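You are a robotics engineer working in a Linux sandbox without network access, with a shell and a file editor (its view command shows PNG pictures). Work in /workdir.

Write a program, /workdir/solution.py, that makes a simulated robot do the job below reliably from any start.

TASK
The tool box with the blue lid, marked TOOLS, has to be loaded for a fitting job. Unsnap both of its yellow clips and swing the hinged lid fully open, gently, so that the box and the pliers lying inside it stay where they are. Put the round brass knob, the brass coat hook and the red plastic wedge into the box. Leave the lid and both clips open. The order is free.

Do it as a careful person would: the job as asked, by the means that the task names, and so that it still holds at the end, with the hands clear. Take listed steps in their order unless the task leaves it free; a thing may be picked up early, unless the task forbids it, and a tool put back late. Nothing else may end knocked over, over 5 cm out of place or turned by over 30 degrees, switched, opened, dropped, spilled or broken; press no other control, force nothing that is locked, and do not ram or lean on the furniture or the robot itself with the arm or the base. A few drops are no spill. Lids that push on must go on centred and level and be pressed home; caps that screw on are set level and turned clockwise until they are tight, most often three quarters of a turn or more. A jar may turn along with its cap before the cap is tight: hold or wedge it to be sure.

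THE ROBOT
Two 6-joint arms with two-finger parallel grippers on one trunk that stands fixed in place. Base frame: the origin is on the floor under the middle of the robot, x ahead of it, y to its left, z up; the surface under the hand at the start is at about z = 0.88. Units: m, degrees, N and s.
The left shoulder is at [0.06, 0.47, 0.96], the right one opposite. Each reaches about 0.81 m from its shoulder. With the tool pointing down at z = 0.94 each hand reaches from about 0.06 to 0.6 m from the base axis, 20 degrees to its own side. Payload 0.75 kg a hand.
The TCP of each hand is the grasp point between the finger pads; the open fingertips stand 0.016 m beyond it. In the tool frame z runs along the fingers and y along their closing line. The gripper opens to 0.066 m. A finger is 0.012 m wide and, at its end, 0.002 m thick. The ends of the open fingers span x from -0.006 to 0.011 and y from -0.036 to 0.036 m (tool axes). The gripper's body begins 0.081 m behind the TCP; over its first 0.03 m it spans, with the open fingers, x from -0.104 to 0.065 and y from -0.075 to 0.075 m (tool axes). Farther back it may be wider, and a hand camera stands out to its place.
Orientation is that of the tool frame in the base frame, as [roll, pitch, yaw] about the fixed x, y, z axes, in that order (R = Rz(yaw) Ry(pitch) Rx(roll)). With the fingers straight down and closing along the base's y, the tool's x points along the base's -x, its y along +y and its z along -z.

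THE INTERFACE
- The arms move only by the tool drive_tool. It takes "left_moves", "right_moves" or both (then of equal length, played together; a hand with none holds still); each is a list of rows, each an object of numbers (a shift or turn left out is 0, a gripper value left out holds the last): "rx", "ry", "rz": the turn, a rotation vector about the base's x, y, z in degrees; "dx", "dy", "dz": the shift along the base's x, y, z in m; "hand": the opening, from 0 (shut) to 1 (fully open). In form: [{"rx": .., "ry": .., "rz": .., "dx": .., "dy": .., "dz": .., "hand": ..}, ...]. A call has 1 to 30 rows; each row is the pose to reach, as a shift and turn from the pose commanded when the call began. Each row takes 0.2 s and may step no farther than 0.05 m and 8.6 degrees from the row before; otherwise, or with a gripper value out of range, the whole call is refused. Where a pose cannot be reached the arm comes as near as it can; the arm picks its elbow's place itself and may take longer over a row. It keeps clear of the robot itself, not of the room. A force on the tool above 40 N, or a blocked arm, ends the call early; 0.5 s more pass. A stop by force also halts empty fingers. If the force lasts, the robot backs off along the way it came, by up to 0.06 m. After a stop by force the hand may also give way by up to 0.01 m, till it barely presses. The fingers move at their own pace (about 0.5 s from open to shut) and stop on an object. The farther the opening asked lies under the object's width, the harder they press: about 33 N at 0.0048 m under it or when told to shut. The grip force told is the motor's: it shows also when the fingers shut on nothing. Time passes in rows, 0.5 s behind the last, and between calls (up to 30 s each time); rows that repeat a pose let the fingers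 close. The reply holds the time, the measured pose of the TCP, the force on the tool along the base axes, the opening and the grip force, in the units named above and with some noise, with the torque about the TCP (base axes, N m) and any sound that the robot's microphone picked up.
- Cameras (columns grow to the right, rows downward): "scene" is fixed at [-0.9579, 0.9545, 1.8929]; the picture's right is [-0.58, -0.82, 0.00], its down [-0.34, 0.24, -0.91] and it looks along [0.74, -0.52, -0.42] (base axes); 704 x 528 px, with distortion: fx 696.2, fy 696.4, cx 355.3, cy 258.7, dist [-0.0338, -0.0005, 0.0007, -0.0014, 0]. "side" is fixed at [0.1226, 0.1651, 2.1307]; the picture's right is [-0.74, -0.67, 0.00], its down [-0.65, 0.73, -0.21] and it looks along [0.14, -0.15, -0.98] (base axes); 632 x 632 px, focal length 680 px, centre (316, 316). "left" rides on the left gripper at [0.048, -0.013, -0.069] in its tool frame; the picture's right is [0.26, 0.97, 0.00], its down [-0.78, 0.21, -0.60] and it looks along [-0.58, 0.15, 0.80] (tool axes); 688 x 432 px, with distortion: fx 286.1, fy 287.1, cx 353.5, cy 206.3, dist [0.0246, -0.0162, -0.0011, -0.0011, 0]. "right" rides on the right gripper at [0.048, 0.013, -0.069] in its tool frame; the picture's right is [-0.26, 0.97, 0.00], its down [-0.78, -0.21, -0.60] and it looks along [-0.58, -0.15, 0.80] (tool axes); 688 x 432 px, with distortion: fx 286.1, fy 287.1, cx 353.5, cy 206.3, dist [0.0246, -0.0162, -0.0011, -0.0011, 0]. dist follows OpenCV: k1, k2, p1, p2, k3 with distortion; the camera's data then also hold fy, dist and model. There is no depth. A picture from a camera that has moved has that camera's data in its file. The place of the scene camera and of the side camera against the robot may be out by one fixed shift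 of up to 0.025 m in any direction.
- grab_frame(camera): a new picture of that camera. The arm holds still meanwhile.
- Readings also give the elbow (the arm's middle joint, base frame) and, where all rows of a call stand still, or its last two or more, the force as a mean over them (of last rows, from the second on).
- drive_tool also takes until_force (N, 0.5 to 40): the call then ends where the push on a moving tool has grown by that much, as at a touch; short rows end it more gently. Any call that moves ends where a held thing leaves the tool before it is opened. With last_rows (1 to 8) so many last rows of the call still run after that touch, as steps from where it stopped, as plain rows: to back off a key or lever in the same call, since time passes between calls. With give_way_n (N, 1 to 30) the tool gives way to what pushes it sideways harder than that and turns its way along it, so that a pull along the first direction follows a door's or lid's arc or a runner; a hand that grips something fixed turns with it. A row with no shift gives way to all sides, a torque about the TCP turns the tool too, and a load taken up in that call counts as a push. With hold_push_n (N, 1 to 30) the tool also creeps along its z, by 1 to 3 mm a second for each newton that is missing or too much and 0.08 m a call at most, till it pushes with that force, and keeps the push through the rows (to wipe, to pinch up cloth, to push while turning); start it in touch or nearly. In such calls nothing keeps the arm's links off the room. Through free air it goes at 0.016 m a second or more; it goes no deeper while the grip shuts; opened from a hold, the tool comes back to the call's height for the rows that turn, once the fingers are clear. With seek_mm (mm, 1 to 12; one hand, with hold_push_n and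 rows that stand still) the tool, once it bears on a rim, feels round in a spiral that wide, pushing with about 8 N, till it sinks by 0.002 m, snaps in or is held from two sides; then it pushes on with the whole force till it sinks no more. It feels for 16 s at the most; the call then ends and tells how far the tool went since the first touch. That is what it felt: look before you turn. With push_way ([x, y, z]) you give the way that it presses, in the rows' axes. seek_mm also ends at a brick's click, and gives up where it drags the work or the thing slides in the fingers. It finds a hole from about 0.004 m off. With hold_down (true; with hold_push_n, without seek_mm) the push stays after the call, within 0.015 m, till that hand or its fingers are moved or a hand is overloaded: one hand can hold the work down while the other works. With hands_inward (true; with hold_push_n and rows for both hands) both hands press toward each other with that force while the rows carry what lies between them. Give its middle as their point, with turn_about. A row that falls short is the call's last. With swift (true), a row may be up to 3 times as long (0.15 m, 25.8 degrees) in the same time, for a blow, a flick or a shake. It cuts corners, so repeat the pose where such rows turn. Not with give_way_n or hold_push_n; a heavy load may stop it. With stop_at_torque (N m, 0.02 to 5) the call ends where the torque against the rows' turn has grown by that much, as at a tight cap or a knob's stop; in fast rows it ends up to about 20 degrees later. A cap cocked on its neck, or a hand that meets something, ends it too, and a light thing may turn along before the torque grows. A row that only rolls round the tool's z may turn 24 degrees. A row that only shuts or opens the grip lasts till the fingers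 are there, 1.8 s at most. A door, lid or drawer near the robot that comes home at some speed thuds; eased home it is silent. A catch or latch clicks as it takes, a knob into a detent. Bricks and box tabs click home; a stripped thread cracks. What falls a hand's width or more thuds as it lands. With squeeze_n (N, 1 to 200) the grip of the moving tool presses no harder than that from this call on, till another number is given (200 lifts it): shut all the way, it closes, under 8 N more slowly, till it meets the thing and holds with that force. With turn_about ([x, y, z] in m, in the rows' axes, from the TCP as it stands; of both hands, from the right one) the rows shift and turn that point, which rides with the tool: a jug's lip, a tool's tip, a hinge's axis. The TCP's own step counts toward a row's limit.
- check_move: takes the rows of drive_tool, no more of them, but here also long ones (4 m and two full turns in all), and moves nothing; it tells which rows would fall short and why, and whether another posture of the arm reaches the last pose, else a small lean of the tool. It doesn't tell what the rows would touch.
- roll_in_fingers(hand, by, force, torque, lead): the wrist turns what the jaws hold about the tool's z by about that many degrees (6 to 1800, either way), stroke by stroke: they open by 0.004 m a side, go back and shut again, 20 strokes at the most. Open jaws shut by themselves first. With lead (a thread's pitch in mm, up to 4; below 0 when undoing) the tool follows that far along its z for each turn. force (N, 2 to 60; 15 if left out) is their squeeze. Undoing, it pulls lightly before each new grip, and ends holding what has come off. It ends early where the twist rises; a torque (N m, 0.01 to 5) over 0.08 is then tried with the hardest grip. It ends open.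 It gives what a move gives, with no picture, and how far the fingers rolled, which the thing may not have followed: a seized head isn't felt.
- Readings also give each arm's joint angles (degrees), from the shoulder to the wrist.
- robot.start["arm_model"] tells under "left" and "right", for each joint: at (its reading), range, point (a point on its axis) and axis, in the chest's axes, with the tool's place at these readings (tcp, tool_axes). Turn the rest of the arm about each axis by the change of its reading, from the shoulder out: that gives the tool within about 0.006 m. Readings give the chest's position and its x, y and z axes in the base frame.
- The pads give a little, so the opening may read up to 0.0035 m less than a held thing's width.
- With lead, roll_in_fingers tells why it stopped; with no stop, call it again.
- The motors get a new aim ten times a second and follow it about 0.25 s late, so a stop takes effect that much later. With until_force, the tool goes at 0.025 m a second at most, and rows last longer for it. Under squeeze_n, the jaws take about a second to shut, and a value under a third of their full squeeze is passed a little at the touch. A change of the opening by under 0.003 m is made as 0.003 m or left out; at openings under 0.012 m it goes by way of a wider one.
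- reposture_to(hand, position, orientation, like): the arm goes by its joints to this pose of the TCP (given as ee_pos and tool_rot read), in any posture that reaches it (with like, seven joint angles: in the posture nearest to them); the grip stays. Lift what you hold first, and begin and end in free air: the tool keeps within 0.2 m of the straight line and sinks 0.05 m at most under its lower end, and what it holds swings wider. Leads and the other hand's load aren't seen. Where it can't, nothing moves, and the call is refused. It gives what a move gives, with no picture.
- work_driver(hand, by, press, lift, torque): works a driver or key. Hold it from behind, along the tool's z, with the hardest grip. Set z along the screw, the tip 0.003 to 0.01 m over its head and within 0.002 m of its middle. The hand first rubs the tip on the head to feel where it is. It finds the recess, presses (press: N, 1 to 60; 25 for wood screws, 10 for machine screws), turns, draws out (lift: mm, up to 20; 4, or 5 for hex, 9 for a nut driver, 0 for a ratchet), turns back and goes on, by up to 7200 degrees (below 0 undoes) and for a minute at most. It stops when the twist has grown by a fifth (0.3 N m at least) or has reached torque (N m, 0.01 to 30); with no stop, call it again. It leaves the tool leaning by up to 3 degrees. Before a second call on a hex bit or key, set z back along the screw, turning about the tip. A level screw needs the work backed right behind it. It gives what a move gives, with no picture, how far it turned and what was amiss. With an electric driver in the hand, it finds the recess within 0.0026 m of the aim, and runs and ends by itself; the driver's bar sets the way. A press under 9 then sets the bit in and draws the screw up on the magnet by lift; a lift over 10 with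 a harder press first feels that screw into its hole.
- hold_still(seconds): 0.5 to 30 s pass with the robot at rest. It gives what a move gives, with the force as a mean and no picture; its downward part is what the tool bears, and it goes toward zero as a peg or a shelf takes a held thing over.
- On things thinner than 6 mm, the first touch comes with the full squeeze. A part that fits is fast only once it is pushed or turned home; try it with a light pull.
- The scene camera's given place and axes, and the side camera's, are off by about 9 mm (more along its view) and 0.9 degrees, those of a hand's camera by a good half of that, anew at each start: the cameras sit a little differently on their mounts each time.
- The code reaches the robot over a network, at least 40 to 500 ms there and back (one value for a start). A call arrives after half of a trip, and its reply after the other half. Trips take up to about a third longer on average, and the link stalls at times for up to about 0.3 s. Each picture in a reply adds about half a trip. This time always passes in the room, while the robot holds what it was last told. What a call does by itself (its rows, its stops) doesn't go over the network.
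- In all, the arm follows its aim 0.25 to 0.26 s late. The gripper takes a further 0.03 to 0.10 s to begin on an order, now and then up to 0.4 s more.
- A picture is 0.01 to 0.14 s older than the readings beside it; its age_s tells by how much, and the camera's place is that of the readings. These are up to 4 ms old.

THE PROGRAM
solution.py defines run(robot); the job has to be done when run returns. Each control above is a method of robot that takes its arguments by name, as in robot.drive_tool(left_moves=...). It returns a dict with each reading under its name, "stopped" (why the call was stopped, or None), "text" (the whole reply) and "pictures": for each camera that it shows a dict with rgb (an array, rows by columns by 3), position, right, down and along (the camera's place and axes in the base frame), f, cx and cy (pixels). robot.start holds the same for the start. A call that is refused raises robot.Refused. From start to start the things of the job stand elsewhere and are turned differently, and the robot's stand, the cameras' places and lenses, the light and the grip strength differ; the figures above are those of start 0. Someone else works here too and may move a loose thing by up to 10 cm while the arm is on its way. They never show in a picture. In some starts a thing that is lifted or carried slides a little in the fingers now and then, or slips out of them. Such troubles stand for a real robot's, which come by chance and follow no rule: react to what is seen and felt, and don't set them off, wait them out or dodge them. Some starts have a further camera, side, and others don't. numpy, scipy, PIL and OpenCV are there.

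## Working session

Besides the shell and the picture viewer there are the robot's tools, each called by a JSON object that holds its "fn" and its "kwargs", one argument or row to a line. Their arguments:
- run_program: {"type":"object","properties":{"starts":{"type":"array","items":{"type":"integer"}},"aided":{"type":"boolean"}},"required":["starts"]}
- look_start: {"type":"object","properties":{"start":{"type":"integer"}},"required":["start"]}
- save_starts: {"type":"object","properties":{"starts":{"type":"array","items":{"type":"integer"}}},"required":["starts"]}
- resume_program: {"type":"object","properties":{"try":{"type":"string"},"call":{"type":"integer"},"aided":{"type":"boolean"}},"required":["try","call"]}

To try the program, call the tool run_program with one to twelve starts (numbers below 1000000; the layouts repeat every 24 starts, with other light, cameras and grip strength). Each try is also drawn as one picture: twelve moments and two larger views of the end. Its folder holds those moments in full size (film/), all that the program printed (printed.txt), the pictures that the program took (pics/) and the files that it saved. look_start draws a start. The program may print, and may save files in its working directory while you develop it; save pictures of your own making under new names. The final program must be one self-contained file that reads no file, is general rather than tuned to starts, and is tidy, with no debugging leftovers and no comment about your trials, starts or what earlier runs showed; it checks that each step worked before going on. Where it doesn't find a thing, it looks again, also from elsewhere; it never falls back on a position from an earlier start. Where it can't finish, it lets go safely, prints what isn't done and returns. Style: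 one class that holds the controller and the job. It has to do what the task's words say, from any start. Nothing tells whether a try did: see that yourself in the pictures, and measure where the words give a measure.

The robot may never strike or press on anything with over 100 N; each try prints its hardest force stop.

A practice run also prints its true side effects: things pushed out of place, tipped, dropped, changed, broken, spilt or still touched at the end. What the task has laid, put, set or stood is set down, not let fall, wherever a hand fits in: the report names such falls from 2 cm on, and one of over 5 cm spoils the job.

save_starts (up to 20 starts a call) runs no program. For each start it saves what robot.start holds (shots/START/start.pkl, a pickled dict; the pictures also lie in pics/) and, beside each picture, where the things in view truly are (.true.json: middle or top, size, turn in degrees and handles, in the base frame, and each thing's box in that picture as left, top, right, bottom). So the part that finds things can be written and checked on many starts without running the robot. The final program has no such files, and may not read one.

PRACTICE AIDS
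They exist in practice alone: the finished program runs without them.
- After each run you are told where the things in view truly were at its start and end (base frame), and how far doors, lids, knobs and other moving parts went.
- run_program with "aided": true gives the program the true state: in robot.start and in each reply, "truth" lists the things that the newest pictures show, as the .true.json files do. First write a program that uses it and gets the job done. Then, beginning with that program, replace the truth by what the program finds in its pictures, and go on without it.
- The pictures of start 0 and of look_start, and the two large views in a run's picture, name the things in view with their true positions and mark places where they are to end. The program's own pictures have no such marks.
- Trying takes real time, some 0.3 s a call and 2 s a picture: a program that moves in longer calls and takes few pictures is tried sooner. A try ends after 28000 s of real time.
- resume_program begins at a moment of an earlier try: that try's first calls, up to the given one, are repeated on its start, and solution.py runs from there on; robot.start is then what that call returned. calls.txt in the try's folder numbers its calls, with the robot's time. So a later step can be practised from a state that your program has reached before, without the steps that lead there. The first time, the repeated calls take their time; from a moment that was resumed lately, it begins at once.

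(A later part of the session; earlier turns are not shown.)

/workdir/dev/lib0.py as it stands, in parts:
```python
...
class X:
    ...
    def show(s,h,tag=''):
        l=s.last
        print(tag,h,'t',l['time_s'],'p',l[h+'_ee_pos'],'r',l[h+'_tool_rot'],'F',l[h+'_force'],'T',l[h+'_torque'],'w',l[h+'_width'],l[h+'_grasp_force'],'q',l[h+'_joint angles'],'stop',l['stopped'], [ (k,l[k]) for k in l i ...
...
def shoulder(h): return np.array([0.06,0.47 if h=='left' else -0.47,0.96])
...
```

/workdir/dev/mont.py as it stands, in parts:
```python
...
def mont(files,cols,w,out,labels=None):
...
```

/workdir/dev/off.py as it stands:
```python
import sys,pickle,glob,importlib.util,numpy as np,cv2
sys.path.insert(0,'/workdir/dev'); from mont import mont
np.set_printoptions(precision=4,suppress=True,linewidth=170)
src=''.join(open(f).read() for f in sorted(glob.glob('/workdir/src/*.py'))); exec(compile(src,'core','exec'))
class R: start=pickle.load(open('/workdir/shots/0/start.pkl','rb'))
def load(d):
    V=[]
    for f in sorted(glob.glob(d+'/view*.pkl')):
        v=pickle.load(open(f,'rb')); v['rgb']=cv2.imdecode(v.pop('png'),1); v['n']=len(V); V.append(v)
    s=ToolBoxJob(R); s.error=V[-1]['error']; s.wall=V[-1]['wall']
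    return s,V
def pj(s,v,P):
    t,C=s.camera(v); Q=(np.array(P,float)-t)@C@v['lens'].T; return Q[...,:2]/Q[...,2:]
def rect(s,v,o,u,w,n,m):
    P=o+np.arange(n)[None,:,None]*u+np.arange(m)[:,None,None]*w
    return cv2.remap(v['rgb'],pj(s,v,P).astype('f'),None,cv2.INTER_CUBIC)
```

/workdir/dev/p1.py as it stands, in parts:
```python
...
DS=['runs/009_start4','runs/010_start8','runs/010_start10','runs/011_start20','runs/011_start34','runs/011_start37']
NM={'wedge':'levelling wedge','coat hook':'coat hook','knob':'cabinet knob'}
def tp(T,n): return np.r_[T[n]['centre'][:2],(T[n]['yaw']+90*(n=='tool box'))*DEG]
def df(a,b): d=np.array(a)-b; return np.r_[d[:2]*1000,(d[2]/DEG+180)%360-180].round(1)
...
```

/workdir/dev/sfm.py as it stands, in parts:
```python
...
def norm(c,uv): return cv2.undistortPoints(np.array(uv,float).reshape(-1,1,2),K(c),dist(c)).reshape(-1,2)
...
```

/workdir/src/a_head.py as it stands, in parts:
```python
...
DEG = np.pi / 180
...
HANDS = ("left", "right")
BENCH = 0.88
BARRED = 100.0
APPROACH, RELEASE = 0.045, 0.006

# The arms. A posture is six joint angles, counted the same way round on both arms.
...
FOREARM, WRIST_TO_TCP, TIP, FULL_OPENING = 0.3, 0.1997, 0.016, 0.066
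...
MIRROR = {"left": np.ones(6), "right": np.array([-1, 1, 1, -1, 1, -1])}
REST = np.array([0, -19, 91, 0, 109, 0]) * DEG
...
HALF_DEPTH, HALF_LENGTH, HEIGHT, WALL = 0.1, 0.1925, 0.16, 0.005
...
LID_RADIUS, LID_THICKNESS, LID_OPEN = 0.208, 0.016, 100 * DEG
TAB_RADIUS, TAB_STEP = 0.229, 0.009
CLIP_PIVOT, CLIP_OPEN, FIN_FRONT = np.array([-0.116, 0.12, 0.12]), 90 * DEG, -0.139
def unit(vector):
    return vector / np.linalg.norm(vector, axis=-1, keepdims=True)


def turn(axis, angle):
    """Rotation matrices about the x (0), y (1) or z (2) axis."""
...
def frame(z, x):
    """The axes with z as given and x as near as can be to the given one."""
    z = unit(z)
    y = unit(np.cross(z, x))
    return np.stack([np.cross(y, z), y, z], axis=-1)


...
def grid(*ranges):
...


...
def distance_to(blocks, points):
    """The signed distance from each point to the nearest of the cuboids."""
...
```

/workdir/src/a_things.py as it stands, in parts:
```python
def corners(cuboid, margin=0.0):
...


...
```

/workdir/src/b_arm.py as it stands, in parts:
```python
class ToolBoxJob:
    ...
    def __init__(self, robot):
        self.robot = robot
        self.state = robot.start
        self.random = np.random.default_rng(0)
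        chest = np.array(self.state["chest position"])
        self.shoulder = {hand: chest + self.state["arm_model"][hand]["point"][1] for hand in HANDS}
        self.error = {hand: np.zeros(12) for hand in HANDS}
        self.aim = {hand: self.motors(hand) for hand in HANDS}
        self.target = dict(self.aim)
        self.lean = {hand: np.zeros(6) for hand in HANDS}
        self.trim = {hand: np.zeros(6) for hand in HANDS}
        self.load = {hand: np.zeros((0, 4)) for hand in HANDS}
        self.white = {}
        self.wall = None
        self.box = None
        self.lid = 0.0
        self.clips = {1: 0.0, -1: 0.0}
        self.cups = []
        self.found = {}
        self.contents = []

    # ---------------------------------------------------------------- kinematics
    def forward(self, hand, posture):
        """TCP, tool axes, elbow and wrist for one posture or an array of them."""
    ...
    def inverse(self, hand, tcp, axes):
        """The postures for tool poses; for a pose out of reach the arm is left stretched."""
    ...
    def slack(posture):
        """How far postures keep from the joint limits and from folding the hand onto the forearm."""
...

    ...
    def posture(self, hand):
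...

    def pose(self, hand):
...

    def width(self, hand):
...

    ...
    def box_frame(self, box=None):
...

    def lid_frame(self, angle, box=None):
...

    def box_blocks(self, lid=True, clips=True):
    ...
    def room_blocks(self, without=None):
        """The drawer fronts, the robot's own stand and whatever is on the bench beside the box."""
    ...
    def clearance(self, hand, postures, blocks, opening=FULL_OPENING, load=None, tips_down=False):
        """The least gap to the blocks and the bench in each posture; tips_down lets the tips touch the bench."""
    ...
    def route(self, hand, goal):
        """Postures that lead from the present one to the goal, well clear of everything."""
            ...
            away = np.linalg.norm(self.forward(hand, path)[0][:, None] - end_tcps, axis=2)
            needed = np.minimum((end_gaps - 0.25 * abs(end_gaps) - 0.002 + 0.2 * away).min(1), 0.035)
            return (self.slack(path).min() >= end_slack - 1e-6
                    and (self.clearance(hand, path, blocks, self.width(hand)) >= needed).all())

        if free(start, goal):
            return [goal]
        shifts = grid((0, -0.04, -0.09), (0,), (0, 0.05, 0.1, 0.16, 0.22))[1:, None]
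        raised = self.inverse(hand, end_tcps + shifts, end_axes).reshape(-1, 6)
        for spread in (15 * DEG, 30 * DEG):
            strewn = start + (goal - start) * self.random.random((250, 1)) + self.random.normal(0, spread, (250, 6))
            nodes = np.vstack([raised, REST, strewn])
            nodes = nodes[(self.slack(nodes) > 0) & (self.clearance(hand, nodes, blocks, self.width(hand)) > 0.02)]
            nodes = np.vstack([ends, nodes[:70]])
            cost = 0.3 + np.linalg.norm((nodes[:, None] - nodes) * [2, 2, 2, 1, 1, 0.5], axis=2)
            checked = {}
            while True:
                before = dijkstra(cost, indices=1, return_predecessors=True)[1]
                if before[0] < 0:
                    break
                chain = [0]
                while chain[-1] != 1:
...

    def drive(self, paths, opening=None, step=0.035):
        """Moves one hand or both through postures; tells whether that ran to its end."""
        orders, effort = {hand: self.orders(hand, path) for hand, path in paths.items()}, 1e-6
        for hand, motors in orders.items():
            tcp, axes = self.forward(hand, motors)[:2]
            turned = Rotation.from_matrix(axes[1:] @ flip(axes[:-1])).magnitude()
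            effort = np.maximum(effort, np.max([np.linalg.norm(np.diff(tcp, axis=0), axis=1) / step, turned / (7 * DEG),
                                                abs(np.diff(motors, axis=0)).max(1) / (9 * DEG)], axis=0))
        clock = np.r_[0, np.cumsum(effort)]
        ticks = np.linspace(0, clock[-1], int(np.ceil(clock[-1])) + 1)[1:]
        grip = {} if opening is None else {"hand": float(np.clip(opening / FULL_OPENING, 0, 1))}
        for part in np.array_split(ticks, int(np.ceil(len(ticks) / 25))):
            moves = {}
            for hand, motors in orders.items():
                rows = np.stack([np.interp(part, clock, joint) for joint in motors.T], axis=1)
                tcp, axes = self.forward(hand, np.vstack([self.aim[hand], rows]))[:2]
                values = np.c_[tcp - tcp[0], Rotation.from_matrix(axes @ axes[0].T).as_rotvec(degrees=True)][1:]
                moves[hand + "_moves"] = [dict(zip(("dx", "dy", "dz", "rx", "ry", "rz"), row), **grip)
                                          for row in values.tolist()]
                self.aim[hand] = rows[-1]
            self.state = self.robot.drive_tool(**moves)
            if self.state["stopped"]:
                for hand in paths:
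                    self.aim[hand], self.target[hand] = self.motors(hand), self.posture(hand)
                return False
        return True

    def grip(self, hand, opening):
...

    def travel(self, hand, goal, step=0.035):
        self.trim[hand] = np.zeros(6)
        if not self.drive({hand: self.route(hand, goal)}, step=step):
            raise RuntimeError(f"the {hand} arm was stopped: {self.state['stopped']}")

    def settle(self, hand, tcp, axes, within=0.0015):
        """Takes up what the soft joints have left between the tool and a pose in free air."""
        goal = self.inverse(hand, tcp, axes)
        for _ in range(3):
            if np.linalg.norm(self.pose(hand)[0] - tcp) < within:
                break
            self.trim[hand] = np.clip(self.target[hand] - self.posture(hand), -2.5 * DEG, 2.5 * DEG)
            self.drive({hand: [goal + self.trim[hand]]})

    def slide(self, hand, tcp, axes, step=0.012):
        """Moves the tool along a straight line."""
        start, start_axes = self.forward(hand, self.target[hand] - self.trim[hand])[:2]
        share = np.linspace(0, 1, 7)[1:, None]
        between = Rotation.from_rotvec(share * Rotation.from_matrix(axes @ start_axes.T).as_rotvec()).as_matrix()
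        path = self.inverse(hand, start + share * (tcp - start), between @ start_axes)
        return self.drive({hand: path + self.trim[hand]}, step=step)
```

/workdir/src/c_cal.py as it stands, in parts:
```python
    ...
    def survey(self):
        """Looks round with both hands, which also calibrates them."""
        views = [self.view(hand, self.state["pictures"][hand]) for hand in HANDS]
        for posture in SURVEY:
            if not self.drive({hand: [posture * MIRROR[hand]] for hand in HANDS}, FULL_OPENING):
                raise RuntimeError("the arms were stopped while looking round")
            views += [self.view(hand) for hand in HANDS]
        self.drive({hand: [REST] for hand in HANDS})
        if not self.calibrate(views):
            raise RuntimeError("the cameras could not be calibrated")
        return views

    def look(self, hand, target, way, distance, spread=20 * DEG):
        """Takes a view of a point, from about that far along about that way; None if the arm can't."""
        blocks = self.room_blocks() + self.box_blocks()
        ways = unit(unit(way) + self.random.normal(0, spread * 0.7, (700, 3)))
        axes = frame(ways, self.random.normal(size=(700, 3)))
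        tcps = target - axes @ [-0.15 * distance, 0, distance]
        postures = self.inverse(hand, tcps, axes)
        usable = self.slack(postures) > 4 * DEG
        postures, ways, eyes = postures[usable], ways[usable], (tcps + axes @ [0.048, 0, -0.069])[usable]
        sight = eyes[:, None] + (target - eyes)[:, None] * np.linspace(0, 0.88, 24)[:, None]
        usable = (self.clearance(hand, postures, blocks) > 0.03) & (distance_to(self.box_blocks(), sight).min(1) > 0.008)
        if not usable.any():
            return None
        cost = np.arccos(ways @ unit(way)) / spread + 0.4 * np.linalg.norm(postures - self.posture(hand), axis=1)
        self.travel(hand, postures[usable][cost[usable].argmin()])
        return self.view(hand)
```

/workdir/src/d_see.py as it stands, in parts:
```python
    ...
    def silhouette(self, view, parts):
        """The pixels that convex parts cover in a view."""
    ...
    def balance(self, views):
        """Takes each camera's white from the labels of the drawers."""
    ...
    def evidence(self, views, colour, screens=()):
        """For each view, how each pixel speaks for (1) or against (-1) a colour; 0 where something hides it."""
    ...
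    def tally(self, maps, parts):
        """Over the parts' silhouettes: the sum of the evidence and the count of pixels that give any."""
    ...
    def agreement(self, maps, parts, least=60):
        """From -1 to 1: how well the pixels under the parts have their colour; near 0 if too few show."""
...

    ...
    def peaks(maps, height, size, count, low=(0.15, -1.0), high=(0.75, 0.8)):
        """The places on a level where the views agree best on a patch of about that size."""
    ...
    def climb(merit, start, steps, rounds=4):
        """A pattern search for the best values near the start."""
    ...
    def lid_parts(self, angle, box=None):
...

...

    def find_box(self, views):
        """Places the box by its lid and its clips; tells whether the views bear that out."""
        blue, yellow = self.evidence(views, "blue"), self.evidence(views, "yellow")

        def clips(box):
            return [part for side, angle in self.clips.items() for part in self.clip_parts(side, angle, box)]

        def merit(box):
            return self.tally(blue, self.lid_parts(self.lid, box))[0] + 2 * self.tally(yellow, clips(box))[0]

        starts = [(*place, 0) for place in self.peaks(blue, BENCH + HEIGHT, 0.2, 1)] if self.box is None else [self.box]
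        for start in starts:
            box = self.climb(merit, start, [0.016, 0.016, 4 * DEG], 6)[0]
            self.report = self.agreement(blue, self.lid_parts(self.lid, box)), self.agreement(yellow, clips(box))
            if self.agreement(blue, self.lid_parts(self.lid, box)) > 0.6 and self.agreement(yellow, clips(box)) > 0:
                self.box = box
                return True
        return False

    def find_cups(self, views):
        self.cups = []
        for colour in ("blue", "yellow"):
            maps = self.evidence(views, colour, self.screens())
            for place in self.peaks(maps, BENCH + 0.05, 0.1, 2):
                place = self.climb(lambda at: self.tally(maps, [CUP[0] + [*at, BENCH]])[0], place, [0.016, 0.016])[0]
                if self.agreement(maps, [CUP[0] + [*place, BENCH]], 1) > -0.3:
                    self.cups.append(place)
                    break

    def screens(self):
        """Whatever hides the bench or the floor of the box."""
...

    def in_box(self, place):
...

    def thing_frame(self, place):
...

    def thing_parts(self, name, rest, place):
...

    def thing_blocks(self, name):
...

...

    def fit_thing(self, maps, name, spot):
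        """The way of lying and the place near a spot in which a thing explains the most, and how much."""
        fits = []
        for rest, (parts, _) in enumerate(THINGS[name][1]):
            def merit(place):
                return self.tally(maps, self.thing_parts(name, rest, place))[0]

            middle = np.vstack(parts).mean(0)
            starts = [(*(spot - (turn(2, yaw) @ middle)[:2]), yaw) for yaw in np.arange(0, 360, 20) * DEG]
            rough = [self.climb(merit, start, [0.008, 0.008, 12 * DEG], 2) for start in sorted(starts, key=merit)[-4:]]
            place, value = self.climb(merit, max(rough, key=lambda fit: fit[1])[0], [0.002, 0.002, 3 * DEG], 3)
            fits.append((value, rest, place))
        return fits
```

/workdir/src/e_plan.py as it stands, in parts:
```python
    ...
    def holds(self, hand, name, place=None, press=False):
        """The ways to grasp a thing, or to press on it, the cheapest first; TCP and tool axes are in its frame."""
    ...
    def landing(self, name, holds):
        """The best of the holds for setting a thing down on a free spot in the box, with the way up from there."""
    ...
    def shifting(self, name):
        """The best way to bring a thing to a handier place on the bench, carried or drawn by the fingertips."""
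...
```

```bash
cd /workdir && python3 - <<'E'
p='/workdir/src/c_cal.py'; t=open(p).read()
t=t[:t.index('    def look(')]+'''    def look(self, target, way, distance, hands=None):
        """A view of a point, along about that way and from that far or somewhat more; None if no arm gets one."""
        for hand in hands or sorted(HANDS, key=lambda hand: abs(self.shoulder[hand][1] - target[1])):
            ways, far = unit(unit(way) + self.random.normal(0, 0.25, (2000, 3))), self.random.uniform(0, 0.14, 2000)
            axes = frame(ways, self.random.normal(size=(2000, 3)))
            tcps = target - (distance + far)[:, None] * (axes @ [-0.15, 0, 1])
            postures, eyes = self.inverse(hand, tcps, axes), tcps + axes @ [0.048, 0, -0.069]
            sight = eyes[:, None] + (target - eyes)[:, None] * np.linspace(0, 0.88, 24)[:, None]
            cost = 3 * np.arccos(ways @ unit(way)) + 15 * far + 0.4 * np.linalg.norm(postures - self.posture(hand), axis=1)
            usable = np.flatnonzero(self.slack(postures) > 4 * DEG)
            usable = usable[self.clearance(hand, postures[usable], self.room_blocks() + self.box_blocks()) > 0.03]
            usable = usable[distance_to(self.box_blocks(), sight[usable]).min(1) > 0.01]
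            if len(usable):
                self.travel(hand, postures[usable[cost[usable].argmin()]])
                return self.view(hand)
        return None
'''
t=t.replace('''            raise RuntimeError("the cameras could not be calibrated")
''','''            raise RuntimeError("the cameras could not be calibrated")
        self.balance(views)
''')
open(p,'w').write(t)

p='/workdir/src/b_arm.py'; t=open(p).read()
t=t.replace("        self.contents = []\n","        self.held = None\n")
t=t.replace('''        raised = self.inverse(hand, end_tcps + shifts, end_axes).reshape(-1, 6)
''','''        raised = self.inverse(hand, end_tcps + shifts, end_axes).reshape(-1, 6)
        hindmost = end_tcps[:, 0].min() - 0.01 if len(self.load[hand]) else -np.inf
''').replace('''            nodes = np.vstack([raised, REST, strewn])
''','''            nodes = np.vstack([raised, REST, strewn])
            nodes = nodes[self.forward(hand, nodes)[0][:, 0] > hindmost]
''')
a=t.index('    def drive('); b=t.index('    def settle(')
t=t[:a]+t[a:b].replace('''"""Moves one hand or both through postures; tells whether that ran to its end."""''','''"""Moves one hand or both through postures."""''').replace('''                return False
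        return True
''','''                raise RuntimeError(f"a move was stopped ({self.state['stopped']})")
''').replace('''    def travel(self, hand, goal, step=0.035):
        self.trim[hand] = np.zeros(6)
        if not self.drive({hand: self.route(hand, goal)}, step=step):
            raise RuntimeError(f"the {hand} arm was stopped: {self.state['stopped']}")
''','''    def park(self, hand):
        if abs(self.target[hand] - REST).max() > 1 * DEG:
            self.drive({hand: self.route(hand, REST)})

    def travel(self, hand, goal):
        """Moves a hand through free air, with the other one out of its way."""
        self.park(HANDS[hand == "left"])
        self.trim[hand] = np.zeros(6)
        self.drive({hand: self.route(hand, goal)})
''')+t[b:]
t=t.replace("        return self.drive({hand: path + self.trim[hand]}, step=step)","        self.drive({hand: path + self.trim[hand]}, step=step)")
t+='''
    def back_off(self, hand):
        """Draws the tool back along itself, as far as that gains it room."""
        tcp, axes = self.pose(hand)
        path = self.inverse(hand, tcp - np.linspace(0, 0.2, 11)[:, None] * axes[:, 2], axes)
        path = path[:max(1, np.cumprod(self.slack(path) > 0).sum())]
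        gaps = self.clearance(hand, path, self.room_blocks() + self.box_blocks(), self.width(hand))
        self.trim[hand] = np.zeros(6)
        self.drive({hand: path[:np.minimum(gaps, 0.025).argmax() + 1]}, step=0.015)
'''
open(p,'w').write(t)
p='/workdir/src/c_cal.py'; t=open(p).read()
t=t.replace('''            if not self.drive({hand: [posture * MIRROR[hand]] for hand in HANDS}, FULL_OPENING):
                raise RuntimeError("the arms were stopped while looking round")
''','''            self.drive({hand: [posture * MIRROR[hand]] for hand in HANDS}, FULL_OPENING)
''')
open(p,'w').write(t)

p='/workdir/src/d_see.py'; t=open(p).read()
t=t[:t.index('    def fit_thing')]+'''    def fit_thing(self, maps, name, spot):
        """How much a thing can explain near a spot, with its way of lying and its place."""
        fits = []
        for rest, (parts, _) in enumerate(THINGS[name][1]):
            def merit(place):
                return self.tally(maps, self.thing_parts(name, rest, place))[0]

            middle = np.mean([part.mean(0) for part in parts], axis=0)
            rough = [self.climb(merit, (*(spot - (turn(2, yaw) @ middle)[:2]), yaw), [0.01, 0.01, 12 * DEG], 2)
                     for yaw in np.arange(0, 360, 24) * DEG]
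            place, value = self.climb(merit, max(rough, key=lambda fit: fit[1])[0], [0.002, 0.002, 3 * DEG], 3)
            fits.append((value * (0.92 if rest else 1), name, rest, place))
        return max(fits, key=lambda fit: fit[0])

    def shows(self, maps, name, rest, place, share):
        """Whether a view shows at least that share of a thing at that place, and from near enough."""
        (view, evidence), parts = maps[0], self.thing_parts(name, rest, place)
        points = (np.vstack(parts) - view["place"]) @ view["projection"]
        pixels = points[:, :2] / np.maximum(points[:, 2:], 0.01)
        framed = ((pixels > 0) & (pixels < evidence.shape[::-1])).all(1).mean()
        total, count = self.tally(maps, parts)
        self.report = name, rest, round(total / max(count, 1), 2), round(framed * count / max(self.silhouette(view, parts).sum(), 1), 2)
        return (points[:, 2].max() < 0.42 and framed * count > share * self.silhouette(view, parts).sum()
                and total > (0.1 if self.in_box(place) else 0.55) * count)

    def thing_evidence(self, views, name):
        others = [corners(cuboid, 0.004) for other in self.found if other != name for cuboid in self.thing_blocks(other)]
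        return self.evidence(views, THINGS[name][0], self.screens() + others)

    def recognise(self, view, name):
        """Notes what a view clearly shows of a thing's colour; returns the spots that it leaves unclear."""
        maps, unclear = self.thing_evidence([view], name), []
        for spot in self.peaks(maps, BENCH + 0.008, 0.04, 3):
            if name not in self.found:
                fits = [self.fit_thing(maps, other, spot) for other in THINGS if THINGS[other][0] == THINGS[name][0]
                        and (other == name or other not in self.found or not self.in_box(self.found[other][1]))]
                _, best, rest, place = max(fits, key=lambda fit: fit[0])
                if self.shows(maps, best, rest, place, 0.8):
                    self.found[best] = rest, place
                else:
                    unclear.append(spot)
        return unclear

    def track(self, hand, name):
        """Corrects a thing's place from a new view; tells whether it is still about where it was."""
        maps, (rest, before) = self.thing_evidence([self.view(hand)], name), self.found[name]
        spin = 0 if THINGS[name][1][rest][1][5] else 3 * DEG
        place = self.climb(lambda at: self.tally(maps, self.thing_parts(name, rest, at))[0], before, [0.003, 0.003, spin])[0]
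        if not self.shows(maps, name, rest, place, 0.4):
            return False
        self.found[name] = rest, place
        return np.linalg.norm((place - before) * [1, 1, 0.06]) < 0.015

    def locate(self, name, spots=()):
        """Finds a thing: where it was last, at the given spots, or else anywhere on the bench or in the box."""
        spots = [*([self.found.pop(name)[1][:2]] if name in self.found else []), *spots]
        wider = [*grid(self.wall - np.array([0.26, 0.09]), np.arange(-0.75, 0.6, 0.16)),
                 *(self.box[:2] + grid((0.02,), (-0.12, 0, 0.12)))]
        wider.sort(key=lambda spot: np.linalg.norm(spot - [*spots, self.box[:2]][0]))
        tried = []
        while spots or wider:
            spot, distance = (spots.pop(0), 0.1) if spots else (wider.pop(0), 0.22)
            if distance < 0.2:
                if sum(np.linalg.norm(spot - earlier) < 0.03 for earlier in tried) > 1 or len(tried) > 12:
                    continue
                tried.append(spot)
            view = self.look(np.r_[spot, BENCH + 0.012], -Z, distance)
            if view:
                spots += self.recognise(view, name)
            if name in self.found:
                return
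        raise RuntimeError(f"the {name} was not found")
'''
open(p,'w').write(t)
E
cat > src/f_job.py <<'E'

    # ---------------------------------------------------------------- the box

    def best_angle(self, maps, parts):
        """The angle of a clip or of the lid that fits a view best; None if it doesn't show."""
        angles = np.arange(0, 105) * DEG
        angle = max(angles, key=lambda angle: self.tally(maps, parts(angle))[0])
        return angle if self.agreement(maps, parts(angle), 600) > 0.3 else None

    def inspect_clip(self, hand, side):
        """Looks at a clip, notes its angle and corrects the place of the box."""
        for distance in (0.15, 0.15, 0.25):
            origin, axes = self.box_frame()
            view = self.look(origin + axes @ [-0.14, side * 0.11, 0.13], axes @ [1, 0, -0.8], distance, [hand])
            if view and self.find_box([view], side):
                return
        raise RuntimeError("a clip could not be seen")

    def open_clip(self, side):
        """Takes a clip by its fin and turns it until its bar is off the lid."""
        hand = HANDS[side < 0]
        self.inspect_clip(hand, side)
        for _ in range(3):
            if self.clips[side] > CLIP_OPEN - 10 * DEG:
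                return
            origin, axes = self.box_frame()
            tcp, back = origin + axes @ [FIN_FRONT + 0.001, side * CLIP_PIVOT[1], CLIP_PIVOT[2]], -axes[:, 0]
            start = self.clips[side] if self.clips[side] > 8 * DEG else 0
            tools = axes @ turn(0, -side * np.linspace(start, CLIP_OPEN + 10 * DEG, 11)) @ frame(X, Z)
            self.travel(hand, self.inverse(hand, tcp + APPROACH * back, tools[0]))
            self.grip(hand, 0.035)
            for gap in (APPROACH, 0.012):
                self.slide(hand, tcp + gap * back, tools[0])
                self.settle(hand, tcp + gap * back, tools[0])
            self.slide(hand, tcp, tools[0])
            if 0.002 < self.grip(hand, 0) < 0.011:
                self.drive({hand: self.inverse(hand, tcp, tools[1:]) + self.trim[hand]})
                self.clips[side], tools = CLIP_OPEN, tools[::-1]
            self.grip(hand, 0.035)
            self.slide(hand, tcp + 0.06 * back, tools[0])
            self.grip(hand, FULL_OPENING)
            self.inspect_clip(hand, side)
        if self.clips[side] <= CLIP_OPEN - 10 * DEG:
            raise RuntimeError(f"the {hand} clip did not open")

    def inspect_lid(self, hand):
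        for distance in (0.2, 0.2, 0.3):
            origin, axes = self.box_frame()
            view = self.look(origin + axes @ [0, 0, 0.24], axes @ [1, 0, -0.5], distance, [hand])
            angle = self.best_angle(self.evidence([view], "blue"), self.lid_parts) if view else None
            if angle is not None:
                self.lid = angle
                return
        raise RuntimeError("the lid could not be seen")

    def lifting_pose(self, angle, tool, gap=None):
        """The TCP with which the upper fingertip bears under the lid's tab; a gap keeps it off the tab."""
        radius = 0.2165 + 0.006 * np.clip((angle / DEG - 55) / 20, 0, 1)
        depth = min(TAB_STEP, LID_OPENING * np.cos(angle)) if gap is None else -gap
        origin, axes = self.lid_frame(angle)
        return origin + axes @ [-radius, 0, depth] - TIP * tool[:, 2] - (LID_OPENING / 2 + 0.001) * Z

    def open_lid(self):
        """Raises the lid on a fingertip and eases it back against its stop, or against the drawers if they come first."""
        hand = HANDS[self.box[1] < 0]
        for attempt in range(4):
            origin, axes = self.lid_frame(0)
            top = min(LID_OPEN, 90.7 * DEG + np.arcsin(min((self.wall - origin[0] - LID_THICKNESS) / TAB_RADIUS, 1)))
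            if self.lid > top - 4 * DEG:
                return
            if attempt == 3:
                raise RuntimeError("the lid did not stay open")
            start = self.lid if self.lid > 6 * DEG else 0
            tool, back = axes @ frame(X, Y if hand == "left" else -Y), -axes[:, 0]
            tcp = self.lifting_pose(start, tool, gap=0.005)
            self.travel(hand, self.inverse(hand, tcp + APPROACH * back, tool))
            self.grip(hand, LID_OPENING)
            for gap in (APPROACH, 0):
                self.slide(hand, tcp + gap * back, tool)
                self.settle(hand, tcp + gap * back, tool)
            angles = np.r_[np.arange(start + 5 * DEG, top - 12 * DEG, 6 * DEG), top - 10 * DEG]
            self.trim[hand] = np.zeros(6)
            self.drive({hand: [self.inverse(hand, self.lifting_pose(angle, tool), tool) for angle in angles]}, step=0.012)
            self.slide(hand, self.lifting_pose(top, tool), tool, step=0.004)
            self.lid = top
            self.slide(hand, self.lifting_pose(top, tool) + 0.06 * back + 0.005 * Z, tool)
            self.grip(hand, FULL_OPENING)
            self.inspect_lid(hand)

    # ---------------------------------------------------------------- the things

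    def hold_pose(self, name, hold, back=0.0):
        origin, axes = self.thing_frame(self.found[name][1])
        return origin + axes @ (hold["tcp"] - back * hold["axes"][:, 2]), axes @ hold["axes"]

    def take(self, name, hold):
        """Comes down on a thing, watching it, and grasps it or presses on it."""
        hand = hold["hand"]
        self.travel(hand, self.inverse(hand, *self.hold_pose(name, hold, APPROACH)))
        for back in (APPROACH, 0.018):
            self.slide(hand, *self.hold_pose(name, hold, back))
            self.settle(hand, *self.hold_pose(name, hold, back))
            if not self.track(hand, name):
                raise RuntimeError(f"the {name} is no longer where it was")
            if not hold["width"]:
                self.grip(hand, 0)
                self.slide(hand, *self.hold_pose(name, hold), step=0.008)
                return
        self.slide(hand, *self.hold_pose(name, hold), step=0.006)
        if abs(self.grip(hand, 0) - hold["width"]) > 0.006:
            raise RuntimeError(f"the {name} was not grasped well")
        self.held = name, hold
        self.load[hand] = np.c_[hold["load"], np.full(len(hold["load"]), 0.001)]

    def check_grasp(self):
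        name, hold = self.held
        if self.width(hold["hand"]) < 0.003:
            raise RuntimeError(f"the {name} slipped from the fingers")

    def release(self, name, hold):
        """Opens the fingers just enough, and notes where the thing then lies."""
        hand = hold["hand"]
        tcp, tool = self.pose(hand)
        axes = tool @ hold["axes"].T
        self.found[name] = self.found[name][0], np.r_[(tcp - axes @ hold["tcp"])[:2], np.arctan2(axes[1, 0], axes[0, 0])]
        self.held, self.load[hand] = None, np.zeros((0, 4))
        self.grip(hand, self.width(hand) + 2 * RELEASE)

    def shift(self, name, plan):
        """Moves a thing over the bench, just clear of it or drawn along under the fingertips."""
        hold, hand = plan["hold"], plan["hold"]["hand"]
        self.take(name, hold)
        tcps = plan["tcps"] + self.hold_pose(name, hold)[0] - plan["tcps"][0] + Z * (0.012 if hold["width"] else -0.006)
        self.drive({hand: self.inverse(hand, tcps, plan["axes"]) + self.trim[hand]}, step=0.01)
        if hold["width"]:
            self.slide(hand, tcps[-1] - 0.011 * Z, plan["axes"][-1], step=0.005)
        self.release(name, hold)
        self.slide(hand, tcps[-1] - APPROACH * plan["axes"][-1][:, 2], plan["axes"][-1])
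        self.grip(hand, FULL_OPENING)

    def put_in(self, name, plan):
        """Carries a thing into the box and sets it down; tells whether it is then seen to lie there."""
        hold, hand, tcps, tools = plan["hold"], plan["hold"]["hand"], plan["tcps"], plan["axes"]
        path = self.inverse(hand, tcps, tools)
        self.take(name, hold)
        self.slide(hand, *self.hold_pose(name, hold, APPROACH))
        self.check_grasp()
        self.travel(hand, path[-1])
        self.settle(hand, tcps[-1], tools[-1], within=0.003)
        self.check_grasp()
        self.drive({hand: path[-2:0:-1] + self.trim[hand]}, step=0.015)
        near = tcps[0] + 0.3 * (tcps[1] - tcps[0])
        self.slide(hand, near, tools[0])
        self.settle(hand, near, tools[0])
        self.slide(hand, tcps[0], tools[0], step=0.005)
        self.release(name, hold)
        self.drive({hand: path[1:] + self.trim[hand]}, step=0.015)
        self.grip(hand, FULL_OPENING)
        return self.track(hand, name)

    def let_go(self):
        """After a failed step: sets down what is still held, where it was taken, and gets the hands clear."""
        if self.held:
            name, hold = self.held
            hand = hold["hand"]
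            if self.width(hand) > 0.003:
                self.back_off(hand)
                self.travel(hand, self.inverse(hand, *self.hold_pose(name, hold, APPROACH)))
                self.slide(hand, *self.hold_pose(name, hold, 0.002), step=0.008)
            self.release(name, hold)
        for hand in HANDS:
            if abs(self.target[hand] - REST).max() > 1 * DEG:
                self.grip(hand, self.width(hand) + 2 * RELEASE)
                self.back_off(hand)
                self.grip(hand, FULL_OPENING)

    def stow(self, name):
        """Gets a thing into the box; one that lies awkwardly is first shifted on the bench."""
        shifts = 0
        for _ in range(9):
            self.locate(name)
            if self.in_box(self.found[name][1]):
                return
            plan = min((self.landing(name, self.holds(hand, name)) for hand in HANDS), key=lambda plan: plan["price"])
            detour = self.shifting(name) if plan["price"] > HANDY and shifts < 4 else plan
            try:
                if detour["price"] < plan["price"] - 0.5:
                    shifts += 1
                    self.shift(name, detour)
                elif plan["price"] < BARRED and self.put_in(name, plan):
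                    return
            except RuntimeError as trouble:
                print(f"Trying again, as {trouble}.")
                self.let_go()
        raise RuntimeError(f"the {name} could not be set down in it")

    # ---------------------------------------------------------------- the job

    def get_bearings(self):
        views = self.survey()
        if not self.find_box(views):
            raise RuntimeError("the tool box was not found")
        self.find_cups(views)
        for name in LOAD:
            if name not in self.found:
                self.locate(name, self.peaks(self.thing_evidence(views, name), BENCH + 0.008, 0.04, 3))

    def run(self):
        self.get_bearings()
        self.open_clip(1)
        self.open_clip(-1)
        self.open_lid()
        self.locate("pliers", [self.box[:2]])
        for name in sorted(LOAD, key=lambda name: (self.found[name][1][1] - self.box[1]) * self.box[1] > 0):
            self.stow(name)
        for hand in HANDS:
            self.park(hand)
E
python3 - <<'E'
p='/workdir/src/a_head.py'; t=open(p).read()
t=t.replace("BARRED = 100.0\nAPPROACH, RELEASE = 0.045, 0.006\n",'''LOAD = ("wedge", "coat hook", "knob")
# The last stretch toward a thing, what each finger opens to let go of it, and the opening that lifts the lid.
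APPROACH, RELEASE, LID_OPENING = 0.045, 0.006, 0.03
# A plan's price is counted as handy up to the first of these, and rules it out from the second on.
HANDY, BARRED = 2.5, 100.0
''')
open(p,'w').write(t)
p='/workdir/src/d_see.py'; t=open(p).read()
a=t.index('    def find_box('); b=t.index('    def find_cups')
t=t[:a]+'''    def find_box(self, views, side=None):
        """Places the box by its lid and clips, and reads the clip on that side; tells whether the views agree."""
        blue, yellow = self.evidence(views, "blue"), self.evidence(views, "yellow")
        starts = [(*spot, 0) for spot in self.peaks(blue, BENCH + HEIGHT, 0.2, 1)] if self.box is None else [self.box]
        clips = dict(self.clips)

        def clip_parts(box):
            return [part for key in ([side] if side else clips) for part in self.clip_parts(key, clips[key], box)]

        def merit(box):
            return self.tally(blue, self.lid_parts(self.lid, box))[0] + 2 * self.tally(yellow, clip_parts(box))[0]

        for box in starts:
            for _ in range(2):
                if side:
                    clips[side] = self.best_angle(yellow, lambda angle: self.clip_parts(side, angle, box))
                box = self.climb(merit, box, [0.016, 0.016, 4 * DEG], 6)[0]
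            self.report = self.agreement(blue, self.lid_parts(self.lid, box)), self.agreement(yellow, clip_parts(box), 600)
            if (self.agreement(blue, self.lid_parts(self.lid, box)) > 0.6
                    and self.agreement(yellow, clip_parts(box), 600) > (0.3 if side else -0.3)):
                self.box, self.clips = box, clips
                return True
        return False

    def best_angle(self, maps, parts):
        return max(np.arange(0, 105) * DEG, key=lambda angle: self.tally(maps, parts(angle))[0])

'''+t[b:]
open(p,'w').write(t)
p='/workdir/src/f_job.py'; t=open(p).read()
a=t.index('    def best_angle('); b=t.index('    def inspect_clip')
t=t[:a]+t[b:]
t=t.replace('''            angle = self.best_angle(self.evidence([view], "blue"), self.lid_parts) if view else None
            if angle is not None:
''','''            maps = self.evidence([view] if view else [], "blue")
            angle = self.best_angle(maps, self.lid_parts)
            if self.agreement(maps, self.lid_parts(angle), 5000) > 0.6:
''')
open(p,'w').write(t)
E
cat > dev/p5.py <<'E'
from p1 import *
for d in DS:
    s,V=load(d); S=V[:20]; s.balance(S); s.find_box(S); s.find_cups(S); b0=s.box.copy(); print(d,len(s.cups),df(s.box,tp(V[19]['truth'],'tool box')))
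    for v in V[20:]:
        T=v['truth']
        if v['tag'] in NM.values():
            n=[k for k in NM if NM[k]==v['tag']][0]; s.found={}; t=time.time(); u=s.recognise(v,n)
            print('  ',n[:4],[(k[:4],r,df(p,tp(T,NM[k])).tolist()) for k,(r,p) in s.found.items()],s.report[2:],len(u),round(time.time()-t,1))
        if v['tag']=='clip':
            side=1 if v['hand']=='left' else -1; s.box=b0.copy(); ok=s.find_box([v],side)
            print('   clip',v['n'],ok,np.round(s.report,2),df(s.box,tp(T,'tool box')),round(s.clips[side]/DEG),T['tool box '+v['hand']+' latch']['now'])
        if v['tag'] in('lid','inside'):
            s.box=b0.copy(); M=s.evidence([v],'blue'); a=s.best_angle(M,s.lid_parts); s.lid=T['tool box lid']['now']*DEG; s.found={}
            print('   lid',v['n'],round(a/DEG),T['tool box lid']['now'],round(s.agreement(M,s.lid_parts(a),5000),2),end=' ')
            if v['tag']=='inside': s.recognise(v,'pliers'); print([(k,df(p,s.box).tolist()) for k,(r,p) in s.found.items()],s.report,end='')
            print()
E
OMP_NUM_THREADS=1 timeout 550 python3 dev/p5.py | sed 's/np.float[0-9]*//g'
```

```text
runs/009_start4 2 [ 2.   1.5 -0.4]
   coat [('coat', 0, [1.5, -1.4, 0.2])] ((0.9), (1.0)) 0 0.3
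   coat [('coat', 0, [1.0, -1.4, 0.2])] ((0.8), (1.0)) 0 0.3
   coat [('coat', 0, [1.3, 0.1, -0.5])] ((0.85), (1.0)) 0 0.4
   knob [('knob', 0, [2.0, 1.5, -24.5])] ((0.98), (1.0)) 0 0.3
   knob [('knob', 0, [3.0, 2.0, -35.0])] ((0.97), (1.0)) 0 0.3
   knob [('knob', 0, [2.0, 2.0, -23.0])] ((0.98), (1.0)) 0 0.3
   wedg [('wedg', 0, [2.5, 1.5, 0.2])] ((0.98), (1.0)) 0 0.2
   wedg [('wedg', 0, [4.0, 2.5, 1.0])] ((0.98), (1.0)) 0 0.2
   wedg [('wedg', 0, [2.0, 3.0, 0.2])] ((0.98), (0.97)) 0 0.2
   clip 29 True [0.97 0.68] [6.5 3.5 0.1] 1 0.0
   clip 30 True [0.62 0.77] [8.  1.5 0.1] 1 0.0
   clip 31 False [-0.41  0.57] [ 1.   4.5 -0.4] 1 90.0
   clip 32 True [0.91 0.61] [1. 4. 3.] 2 0.0
   clip 33 False [0.54 0.79] [ 1.   4.5 -0.4] 2 0.0
   clip 34 False [-0.36  0.36] [ 1.   5.5 -1.4] 2 90.0
   lid 35 1 -0.0 0.9 
   lid 36 0 -0.0 0.88 
   lid 37 0 -0.0 0.91 [] ((-0.36495373748957466), (0.35809940914455934))
   lid 38 2 -0.0 0.93 [] ((-0.36495373748957466), (0.35809940914455934))
   lid 39 0 -0.0 0.98 [] ((-0.36495373748957466), (0.35809940914455934))
   lid 40 3 -0.0 0.91 [] ((-0.36495373748957466), (0.35809940914455934))
runs/010_start8 2 [ 1.5 -2.  -0.2]
   coat [('coat', 0, [4.1, 2.0, 0.5])] ((0.92), (1.0)) 0 0.3
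   coat [('coat', 0, [5.0, 0.3, 1.2])] ((0.9), (1.0)) 0 0.4
   coat [('coat', 0, [3.7, 3.0, 0.5])] ((0.92), (1.0)) 0 0.3
   knob [('knob', 0, [3.5, -1.5, -9.2])] ((0.88), (1.0)) 0 0.3
   knob [('knob', 0, [3.0, -1.5, -7.8])] ((0.91), (1.0)) 0 0.3
   knob [('knob', 0, [4.0, 1.0, -6.2])] ((0.93), (1.0)) 0 0.3
   wedg [('wedg', 0, [3.5, -2.0, 0.2])] ((0.96), (1.0)) 0 0.2
   wedg [('wedg', 0, [3.0, -1.5, 0.2])] ((0.96), (0.98)) 0 0.2
   wedg [('wedg', 0, [2.0, 1.0, 1.0])] ((0.95), (1.0)) 0 0.2
   clip 29 True [0.92 0.65] [ 6.5 -2.  -1.8] 0 0.0
   clip 30 True [0.69 0.8 ] [16.5 -2.   0.8] 0 0.0
   clip 31 False [-0.46  0.5 ] [ 1.5 -3.  -0.2] 0 90.0
   clip 32 True [0.96 0.6 ] [ 5.5 -3.   1.5] 0 0.0
   clip 33 True [0.67 0.78] [15.  -2.5 -1.2] 0 0.0
   clip 34 False [-0.37  0.37] [ 2.5 -2.  -0.2] 0 90.0
   lid 35 1 -0.0 0.93 
   lid 36 100 99.0 0.97 
   lid 37 99 99.0 0.81 [('pliers', [2.4, 2.2, -89.8])] ('pliers', 0, (0.85), (0.98))
   lid 38 100 99.0 0.92 [] ('pliers', 0, (0.84), (0.46))
   lid 39 101 99.0 0.84 [('pliers', [1.9, 0.2, -89.8])] ('pliers', 0, (0.94), (1.0))
   lid 40 101 99.0 0.93 [] ('wedge', 0, (0.93), (0.15))
runs/010_start10 2 [ 5.   1.5 -0.5]
   coat [('coat', 0, [1.0, -0.2, 0.5])] ((0.92), (1.0)) 0 0.3
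   coat [('coat', 0, [2.9, -2.5, 0.5])] ((0.95), (1.0)) 0 0.3
   coat [('coat', 0, [-0.0, -0.2, 0.5])] ((0.93), (1.0)) 0 0.3
   knob [('knob', 0, [5.0, 2.0, 106.0])] ((0.95), (1.0)) 0 0.3
   knob [('knob', 0, [8.5, 0.5, 106.8])] ((0.96), (1.0)) 0 0.3
   knob [('knob', 0, [4.5, 5.0, 82.8])] ((0.88), (1.0)) 0 0.3
   wedg [('wedg', 0, [7.0, 2.5, 0.0])] ((1.0), (1.0)) 0 0.2
   wedg [('wedg', 0, [8.5, 0.5, 0.0])] ((1.0), (1.0)) 0 0.2
   wedg [('wedg', 0, [6.0, 3.0, 0.0])] ((1.0), (1.0)) 0 0.2
   clip 29 True [0.88 0.73] [17.   1.5 -0.2] 0 0.0
   clip 30 False [0.19 0.74] [ 5.   1.5 -0.5] 0 0.0
   clip 31 False [-0.5   0.42] [ 5.   0.5 -0.5] 0 90.0
   clip 32 True [0.93 0.66] [9.  0.5 1.5] 0 0.0
   clip 33 False [0.3  0.88] [ 5.   0.5 -0.5] 0 0.0
   clip 34 False [-0.38  0.26] [ 4.   0.5 -0.5] 0 90.0
   lid 35 1 -0.0 0.95 
   lid 36 87 90.0 0.98 
   lid 37 85 90.0 0.77 [('pliers', [0.6, 5.8, -89.5])] ('pliers', 0, (0.87), (0.99))
   lid 38 88 90.0 0.94 [] ('pliers', 0, (0.87), (0.99))
   lid 39 90 90.0 0.89 [] ('pliers', 0, (0.87), (0.99))
runs/011_start20 2 [ 3.5 -2.  -0.1]
   coat [('coat', 0, [1.9, -5.2, 0.0])] ((0.92), (1.0)) 0 0.3
   coat [('coat', 0, [1.0, -5.1, -0.0])] ((0.84), (1.0)) 0 0.3
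   coat [('coat', 0, [2.0, -5.4, 0.0])] ((0.88), (1.0)) 0 0.3
   knob [('knob', 0, [4.0, -0.5, 137.0])] ((0.92), (1.0)) 0 0.3
   knob [('knob', 0, [3.0, -0.5, 160.2])] ((0.77), (1.0)) 0 0.3
   knob [('knob', 0, [5.0, -1.0, 168.5])] ((0.88), (1.0)) 0 0.3
   wedg [('wedg', 0, [4.0, 0.5, -0.8])] ((0.95), (1.0)) 0 0.2
   wedg [('wedg', 0, [3.5, 0.0, -0.8])] ((0.93), (1.0)) 0 0.2
   wedg [('wedg', 0, [4.0, 1.0, -0.7])] ((0.94), (1.0)) 0 0.2
   clip 29 True [0.96 0.7 ] [ 5.  -2.  -1.1] 1 0.0
   clip 30 True [0.68 0.82] [13.5 -2.   0.4] 0 0.0
   clip 31 False [-0.38  0.6 ] [ 2.5 -1.  -0.1] 0 90.0
   clip 32 True [0.96 0.59] [ 4.  -1.5  1.6] 0 0.0
   clip 33 True [0.68 0.87] [22.5 -1.  -0.2] 1 0.0
   clip 34 False [-0.39  0.45] [ 1.5 -4.  -0.1] 1 90.0
   lid 35 1 -0.0 0.89 
   lid 36 101 100.0 0.97 
   lid 37 99 100.0 0.87 [('pliers', [1.4, 4.2, -89.9])] ('pliers', 0, (0.86), (1.0))
   lid 38 102 100.0 0.95 [] ('pliers', 0, (0.86), (1.0))
   lid 39 102 100.0 0.82 [('pliers', [3.4, 0.7, -86.9])] ('pliers', 0, (0.89), (0.98))
   lid 40 103 100.0 0.96 [] ('pliers', 0, (0.89), (0.98))
runs/011_start34 2 [ 4.   0.  -0.5]
   coat [('coat', 0, [-0.0, -0.2, 0.5])] ((0.95), (1.0)) 0 0.3
   coat [('coat', 0, [-1.0, -0.7, 1.2])] ((0.92), (1.0)) 0 0.4
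   coat [('coat', 0, [0.1, 1.0, 1.2])] ((0.94), (1.0)) 0 0.3
   knob [('knob', 0, [3.5, 0.0, 106.8])] ((0.98), (1.0)) 0 0.3
   knob [('knob', 0, [5.5, 0.5, 130.8])] ((0.92), (1.0)) 0 0.3
   knob [('knob', 0, [3.5, 2.5, 115.8])] ((0.85), (1.0)) 0 0.3
   wedg [('wedg', 0, [7.5, 1.0, 0.0])] ((0.99), (1.0)) 0 0.2
   wedg [('wedg', 0, [10.0, -2.0, 0.0])] ((0.99), (0.98)) 0 0.2
   wedg [('wedg', 0, [6.5, 3.0, 0.0])] ((1.0), (1.0)) 0 0.2
   clip 29 False [0.44 0.81] [ 4.   0.  -0.5] 0 0.0
   clip 30 False [-0.47  0.54] [ 4.  -1.  -0.5] 0 90.0
   clip 31 True [0.96 0.59] [ 6.  -2.   1.2] 0 0.0
   clip 32 False [0.3  0.82] [ 4.  -1.  -0.5] 0 0.0
   clip 33 False [-0.41  0.3 ] [ 4.  -1.  -0.5] 0 90.0
   lid 34 1 -0.0 0.95 
   lid 35 88 89.4 0.97 
   lid 36 32 89.4 0.88 [('pliers', [1.1, 2.8, -88.0])] ('pliers', 0, (0.9), (0.99))
   lid 37 90 89.4 0.92 [] ('pliers', 0, (0.9), (0.99))
   lid 38 92 89.4 0.94 [] ('pliers', 0, (0.9), (0.99))
runs/011_start37 2 [ 2.  -1.  -0.2]
   coat [('coat', 0, [4.4, -3.7, -0.2])] ((0.89), (1.0)) 0 0.3
   coat [('coat', 0, [4.0, -5.6, 0.5])] ((0.87), (1.0)) 0 0.4
   coat [('coat', 0, [2.8, -3.9, -0.2])] ((0.9), (1.0)) 0 0.3
   knob [('knob', 0, [2.5, -0.5, 39.5])] ((0.91), (1.0)) 0 0.3
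   knob [('knob', 0, [2.0, -1.0, 83.0])] ((0.89), (1.0)) 0 0.4
   knob [('knob', 0, [2.5, 1.0, 24.5])] ((0.92), (1.0)) 0 0.3
   wedg [('wedg', 0, [2.0, 0.0, -0.2])] ((0.98), (1.0)) 0 0.2
   wedg [('wedg', 0, [2.0, 1.0, -0.2])] ((0.98), (1.0)) 0 0.2
   wedg [('wedg', 0, [2.0, 3.0, -0.2])] ((0.97), (1.0)) 0 0.2
   clip 29 True [0.97 0.67] [ 6.  -0.5 -0.5] 0 0.0
   clip 30 True [0.63 0.82] [14.  -1.   1.4] 0 0.0
   clip 31 False [-0.42  0.5 ] [ 3.  -3.  -0.2] 0 90.0
   clip 32 True [0.94 0.67] [ 5.  -3.   0.8] 0 0.0
   clip 33 False [0.56 0.76] [ 3.  -3.  -0.2] 0 0.0
   clip 34 False [-0.33  0.4 ] [ 3.  -2.  -0.2] 0 90.0
   lid 35 1 -0.0 0.94 
   lid 36 100 99.9 0.98 
   lid 37 100 99.9 0.81 [('pliers', [2.4, 0.7, -87.5])] ('pliers', 0, (0.9), (1.0))
   lid 38 100 99.9 0.94 [] ('pliers', 0, (0.9), (1.0))
   lid 39 97 99.9 0.85 [('pliers', [-0.6, 3.2, -89.8])] ('pliers', 0, (0.83), (1.0))
   lid 40 100 99.9 0.95 [] ('pliers', 0, (0.83), (1.0))
```

```bash
cd /workdir && cat > dev/p6.py <<'E'
from p1 import *
ims=[]
for d,ks in((DS[2],(29,30,31,32,35,36)),(DS[3],(29,30,31,32,35,36))):
    s,V=load(d)
    for k in ks:
        v=V[k]; T=v['truth']; s.box=tp(T,'tool box')+[0.003,0,0]; im=(255*(v['rgb']/255)**0.7).astype(np.uint8)[...,::-1].copy()
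        for P,c in [(s.lid_parts(T['tool box lid']['now']*DEG),(0,255,0))]+[(s.clip_parts(sd,T['tool box '+h+' latch']['now']*DEG),(0,0,255)) for sd,h in((1,'left'),(-1,'right'))]:
            for p in P: cv2.drawContours(im,cv2.findContours(s.silhouette(v,[p]),1,1)[0],-1,c,1)
        ims.append(im)
mont(ims,3,640,'dev/m1.png',['']*19)
E
OMP_NUM_THREADS=1 timeout 550 python3 dev/p6.py
```

```text
(no output)
```

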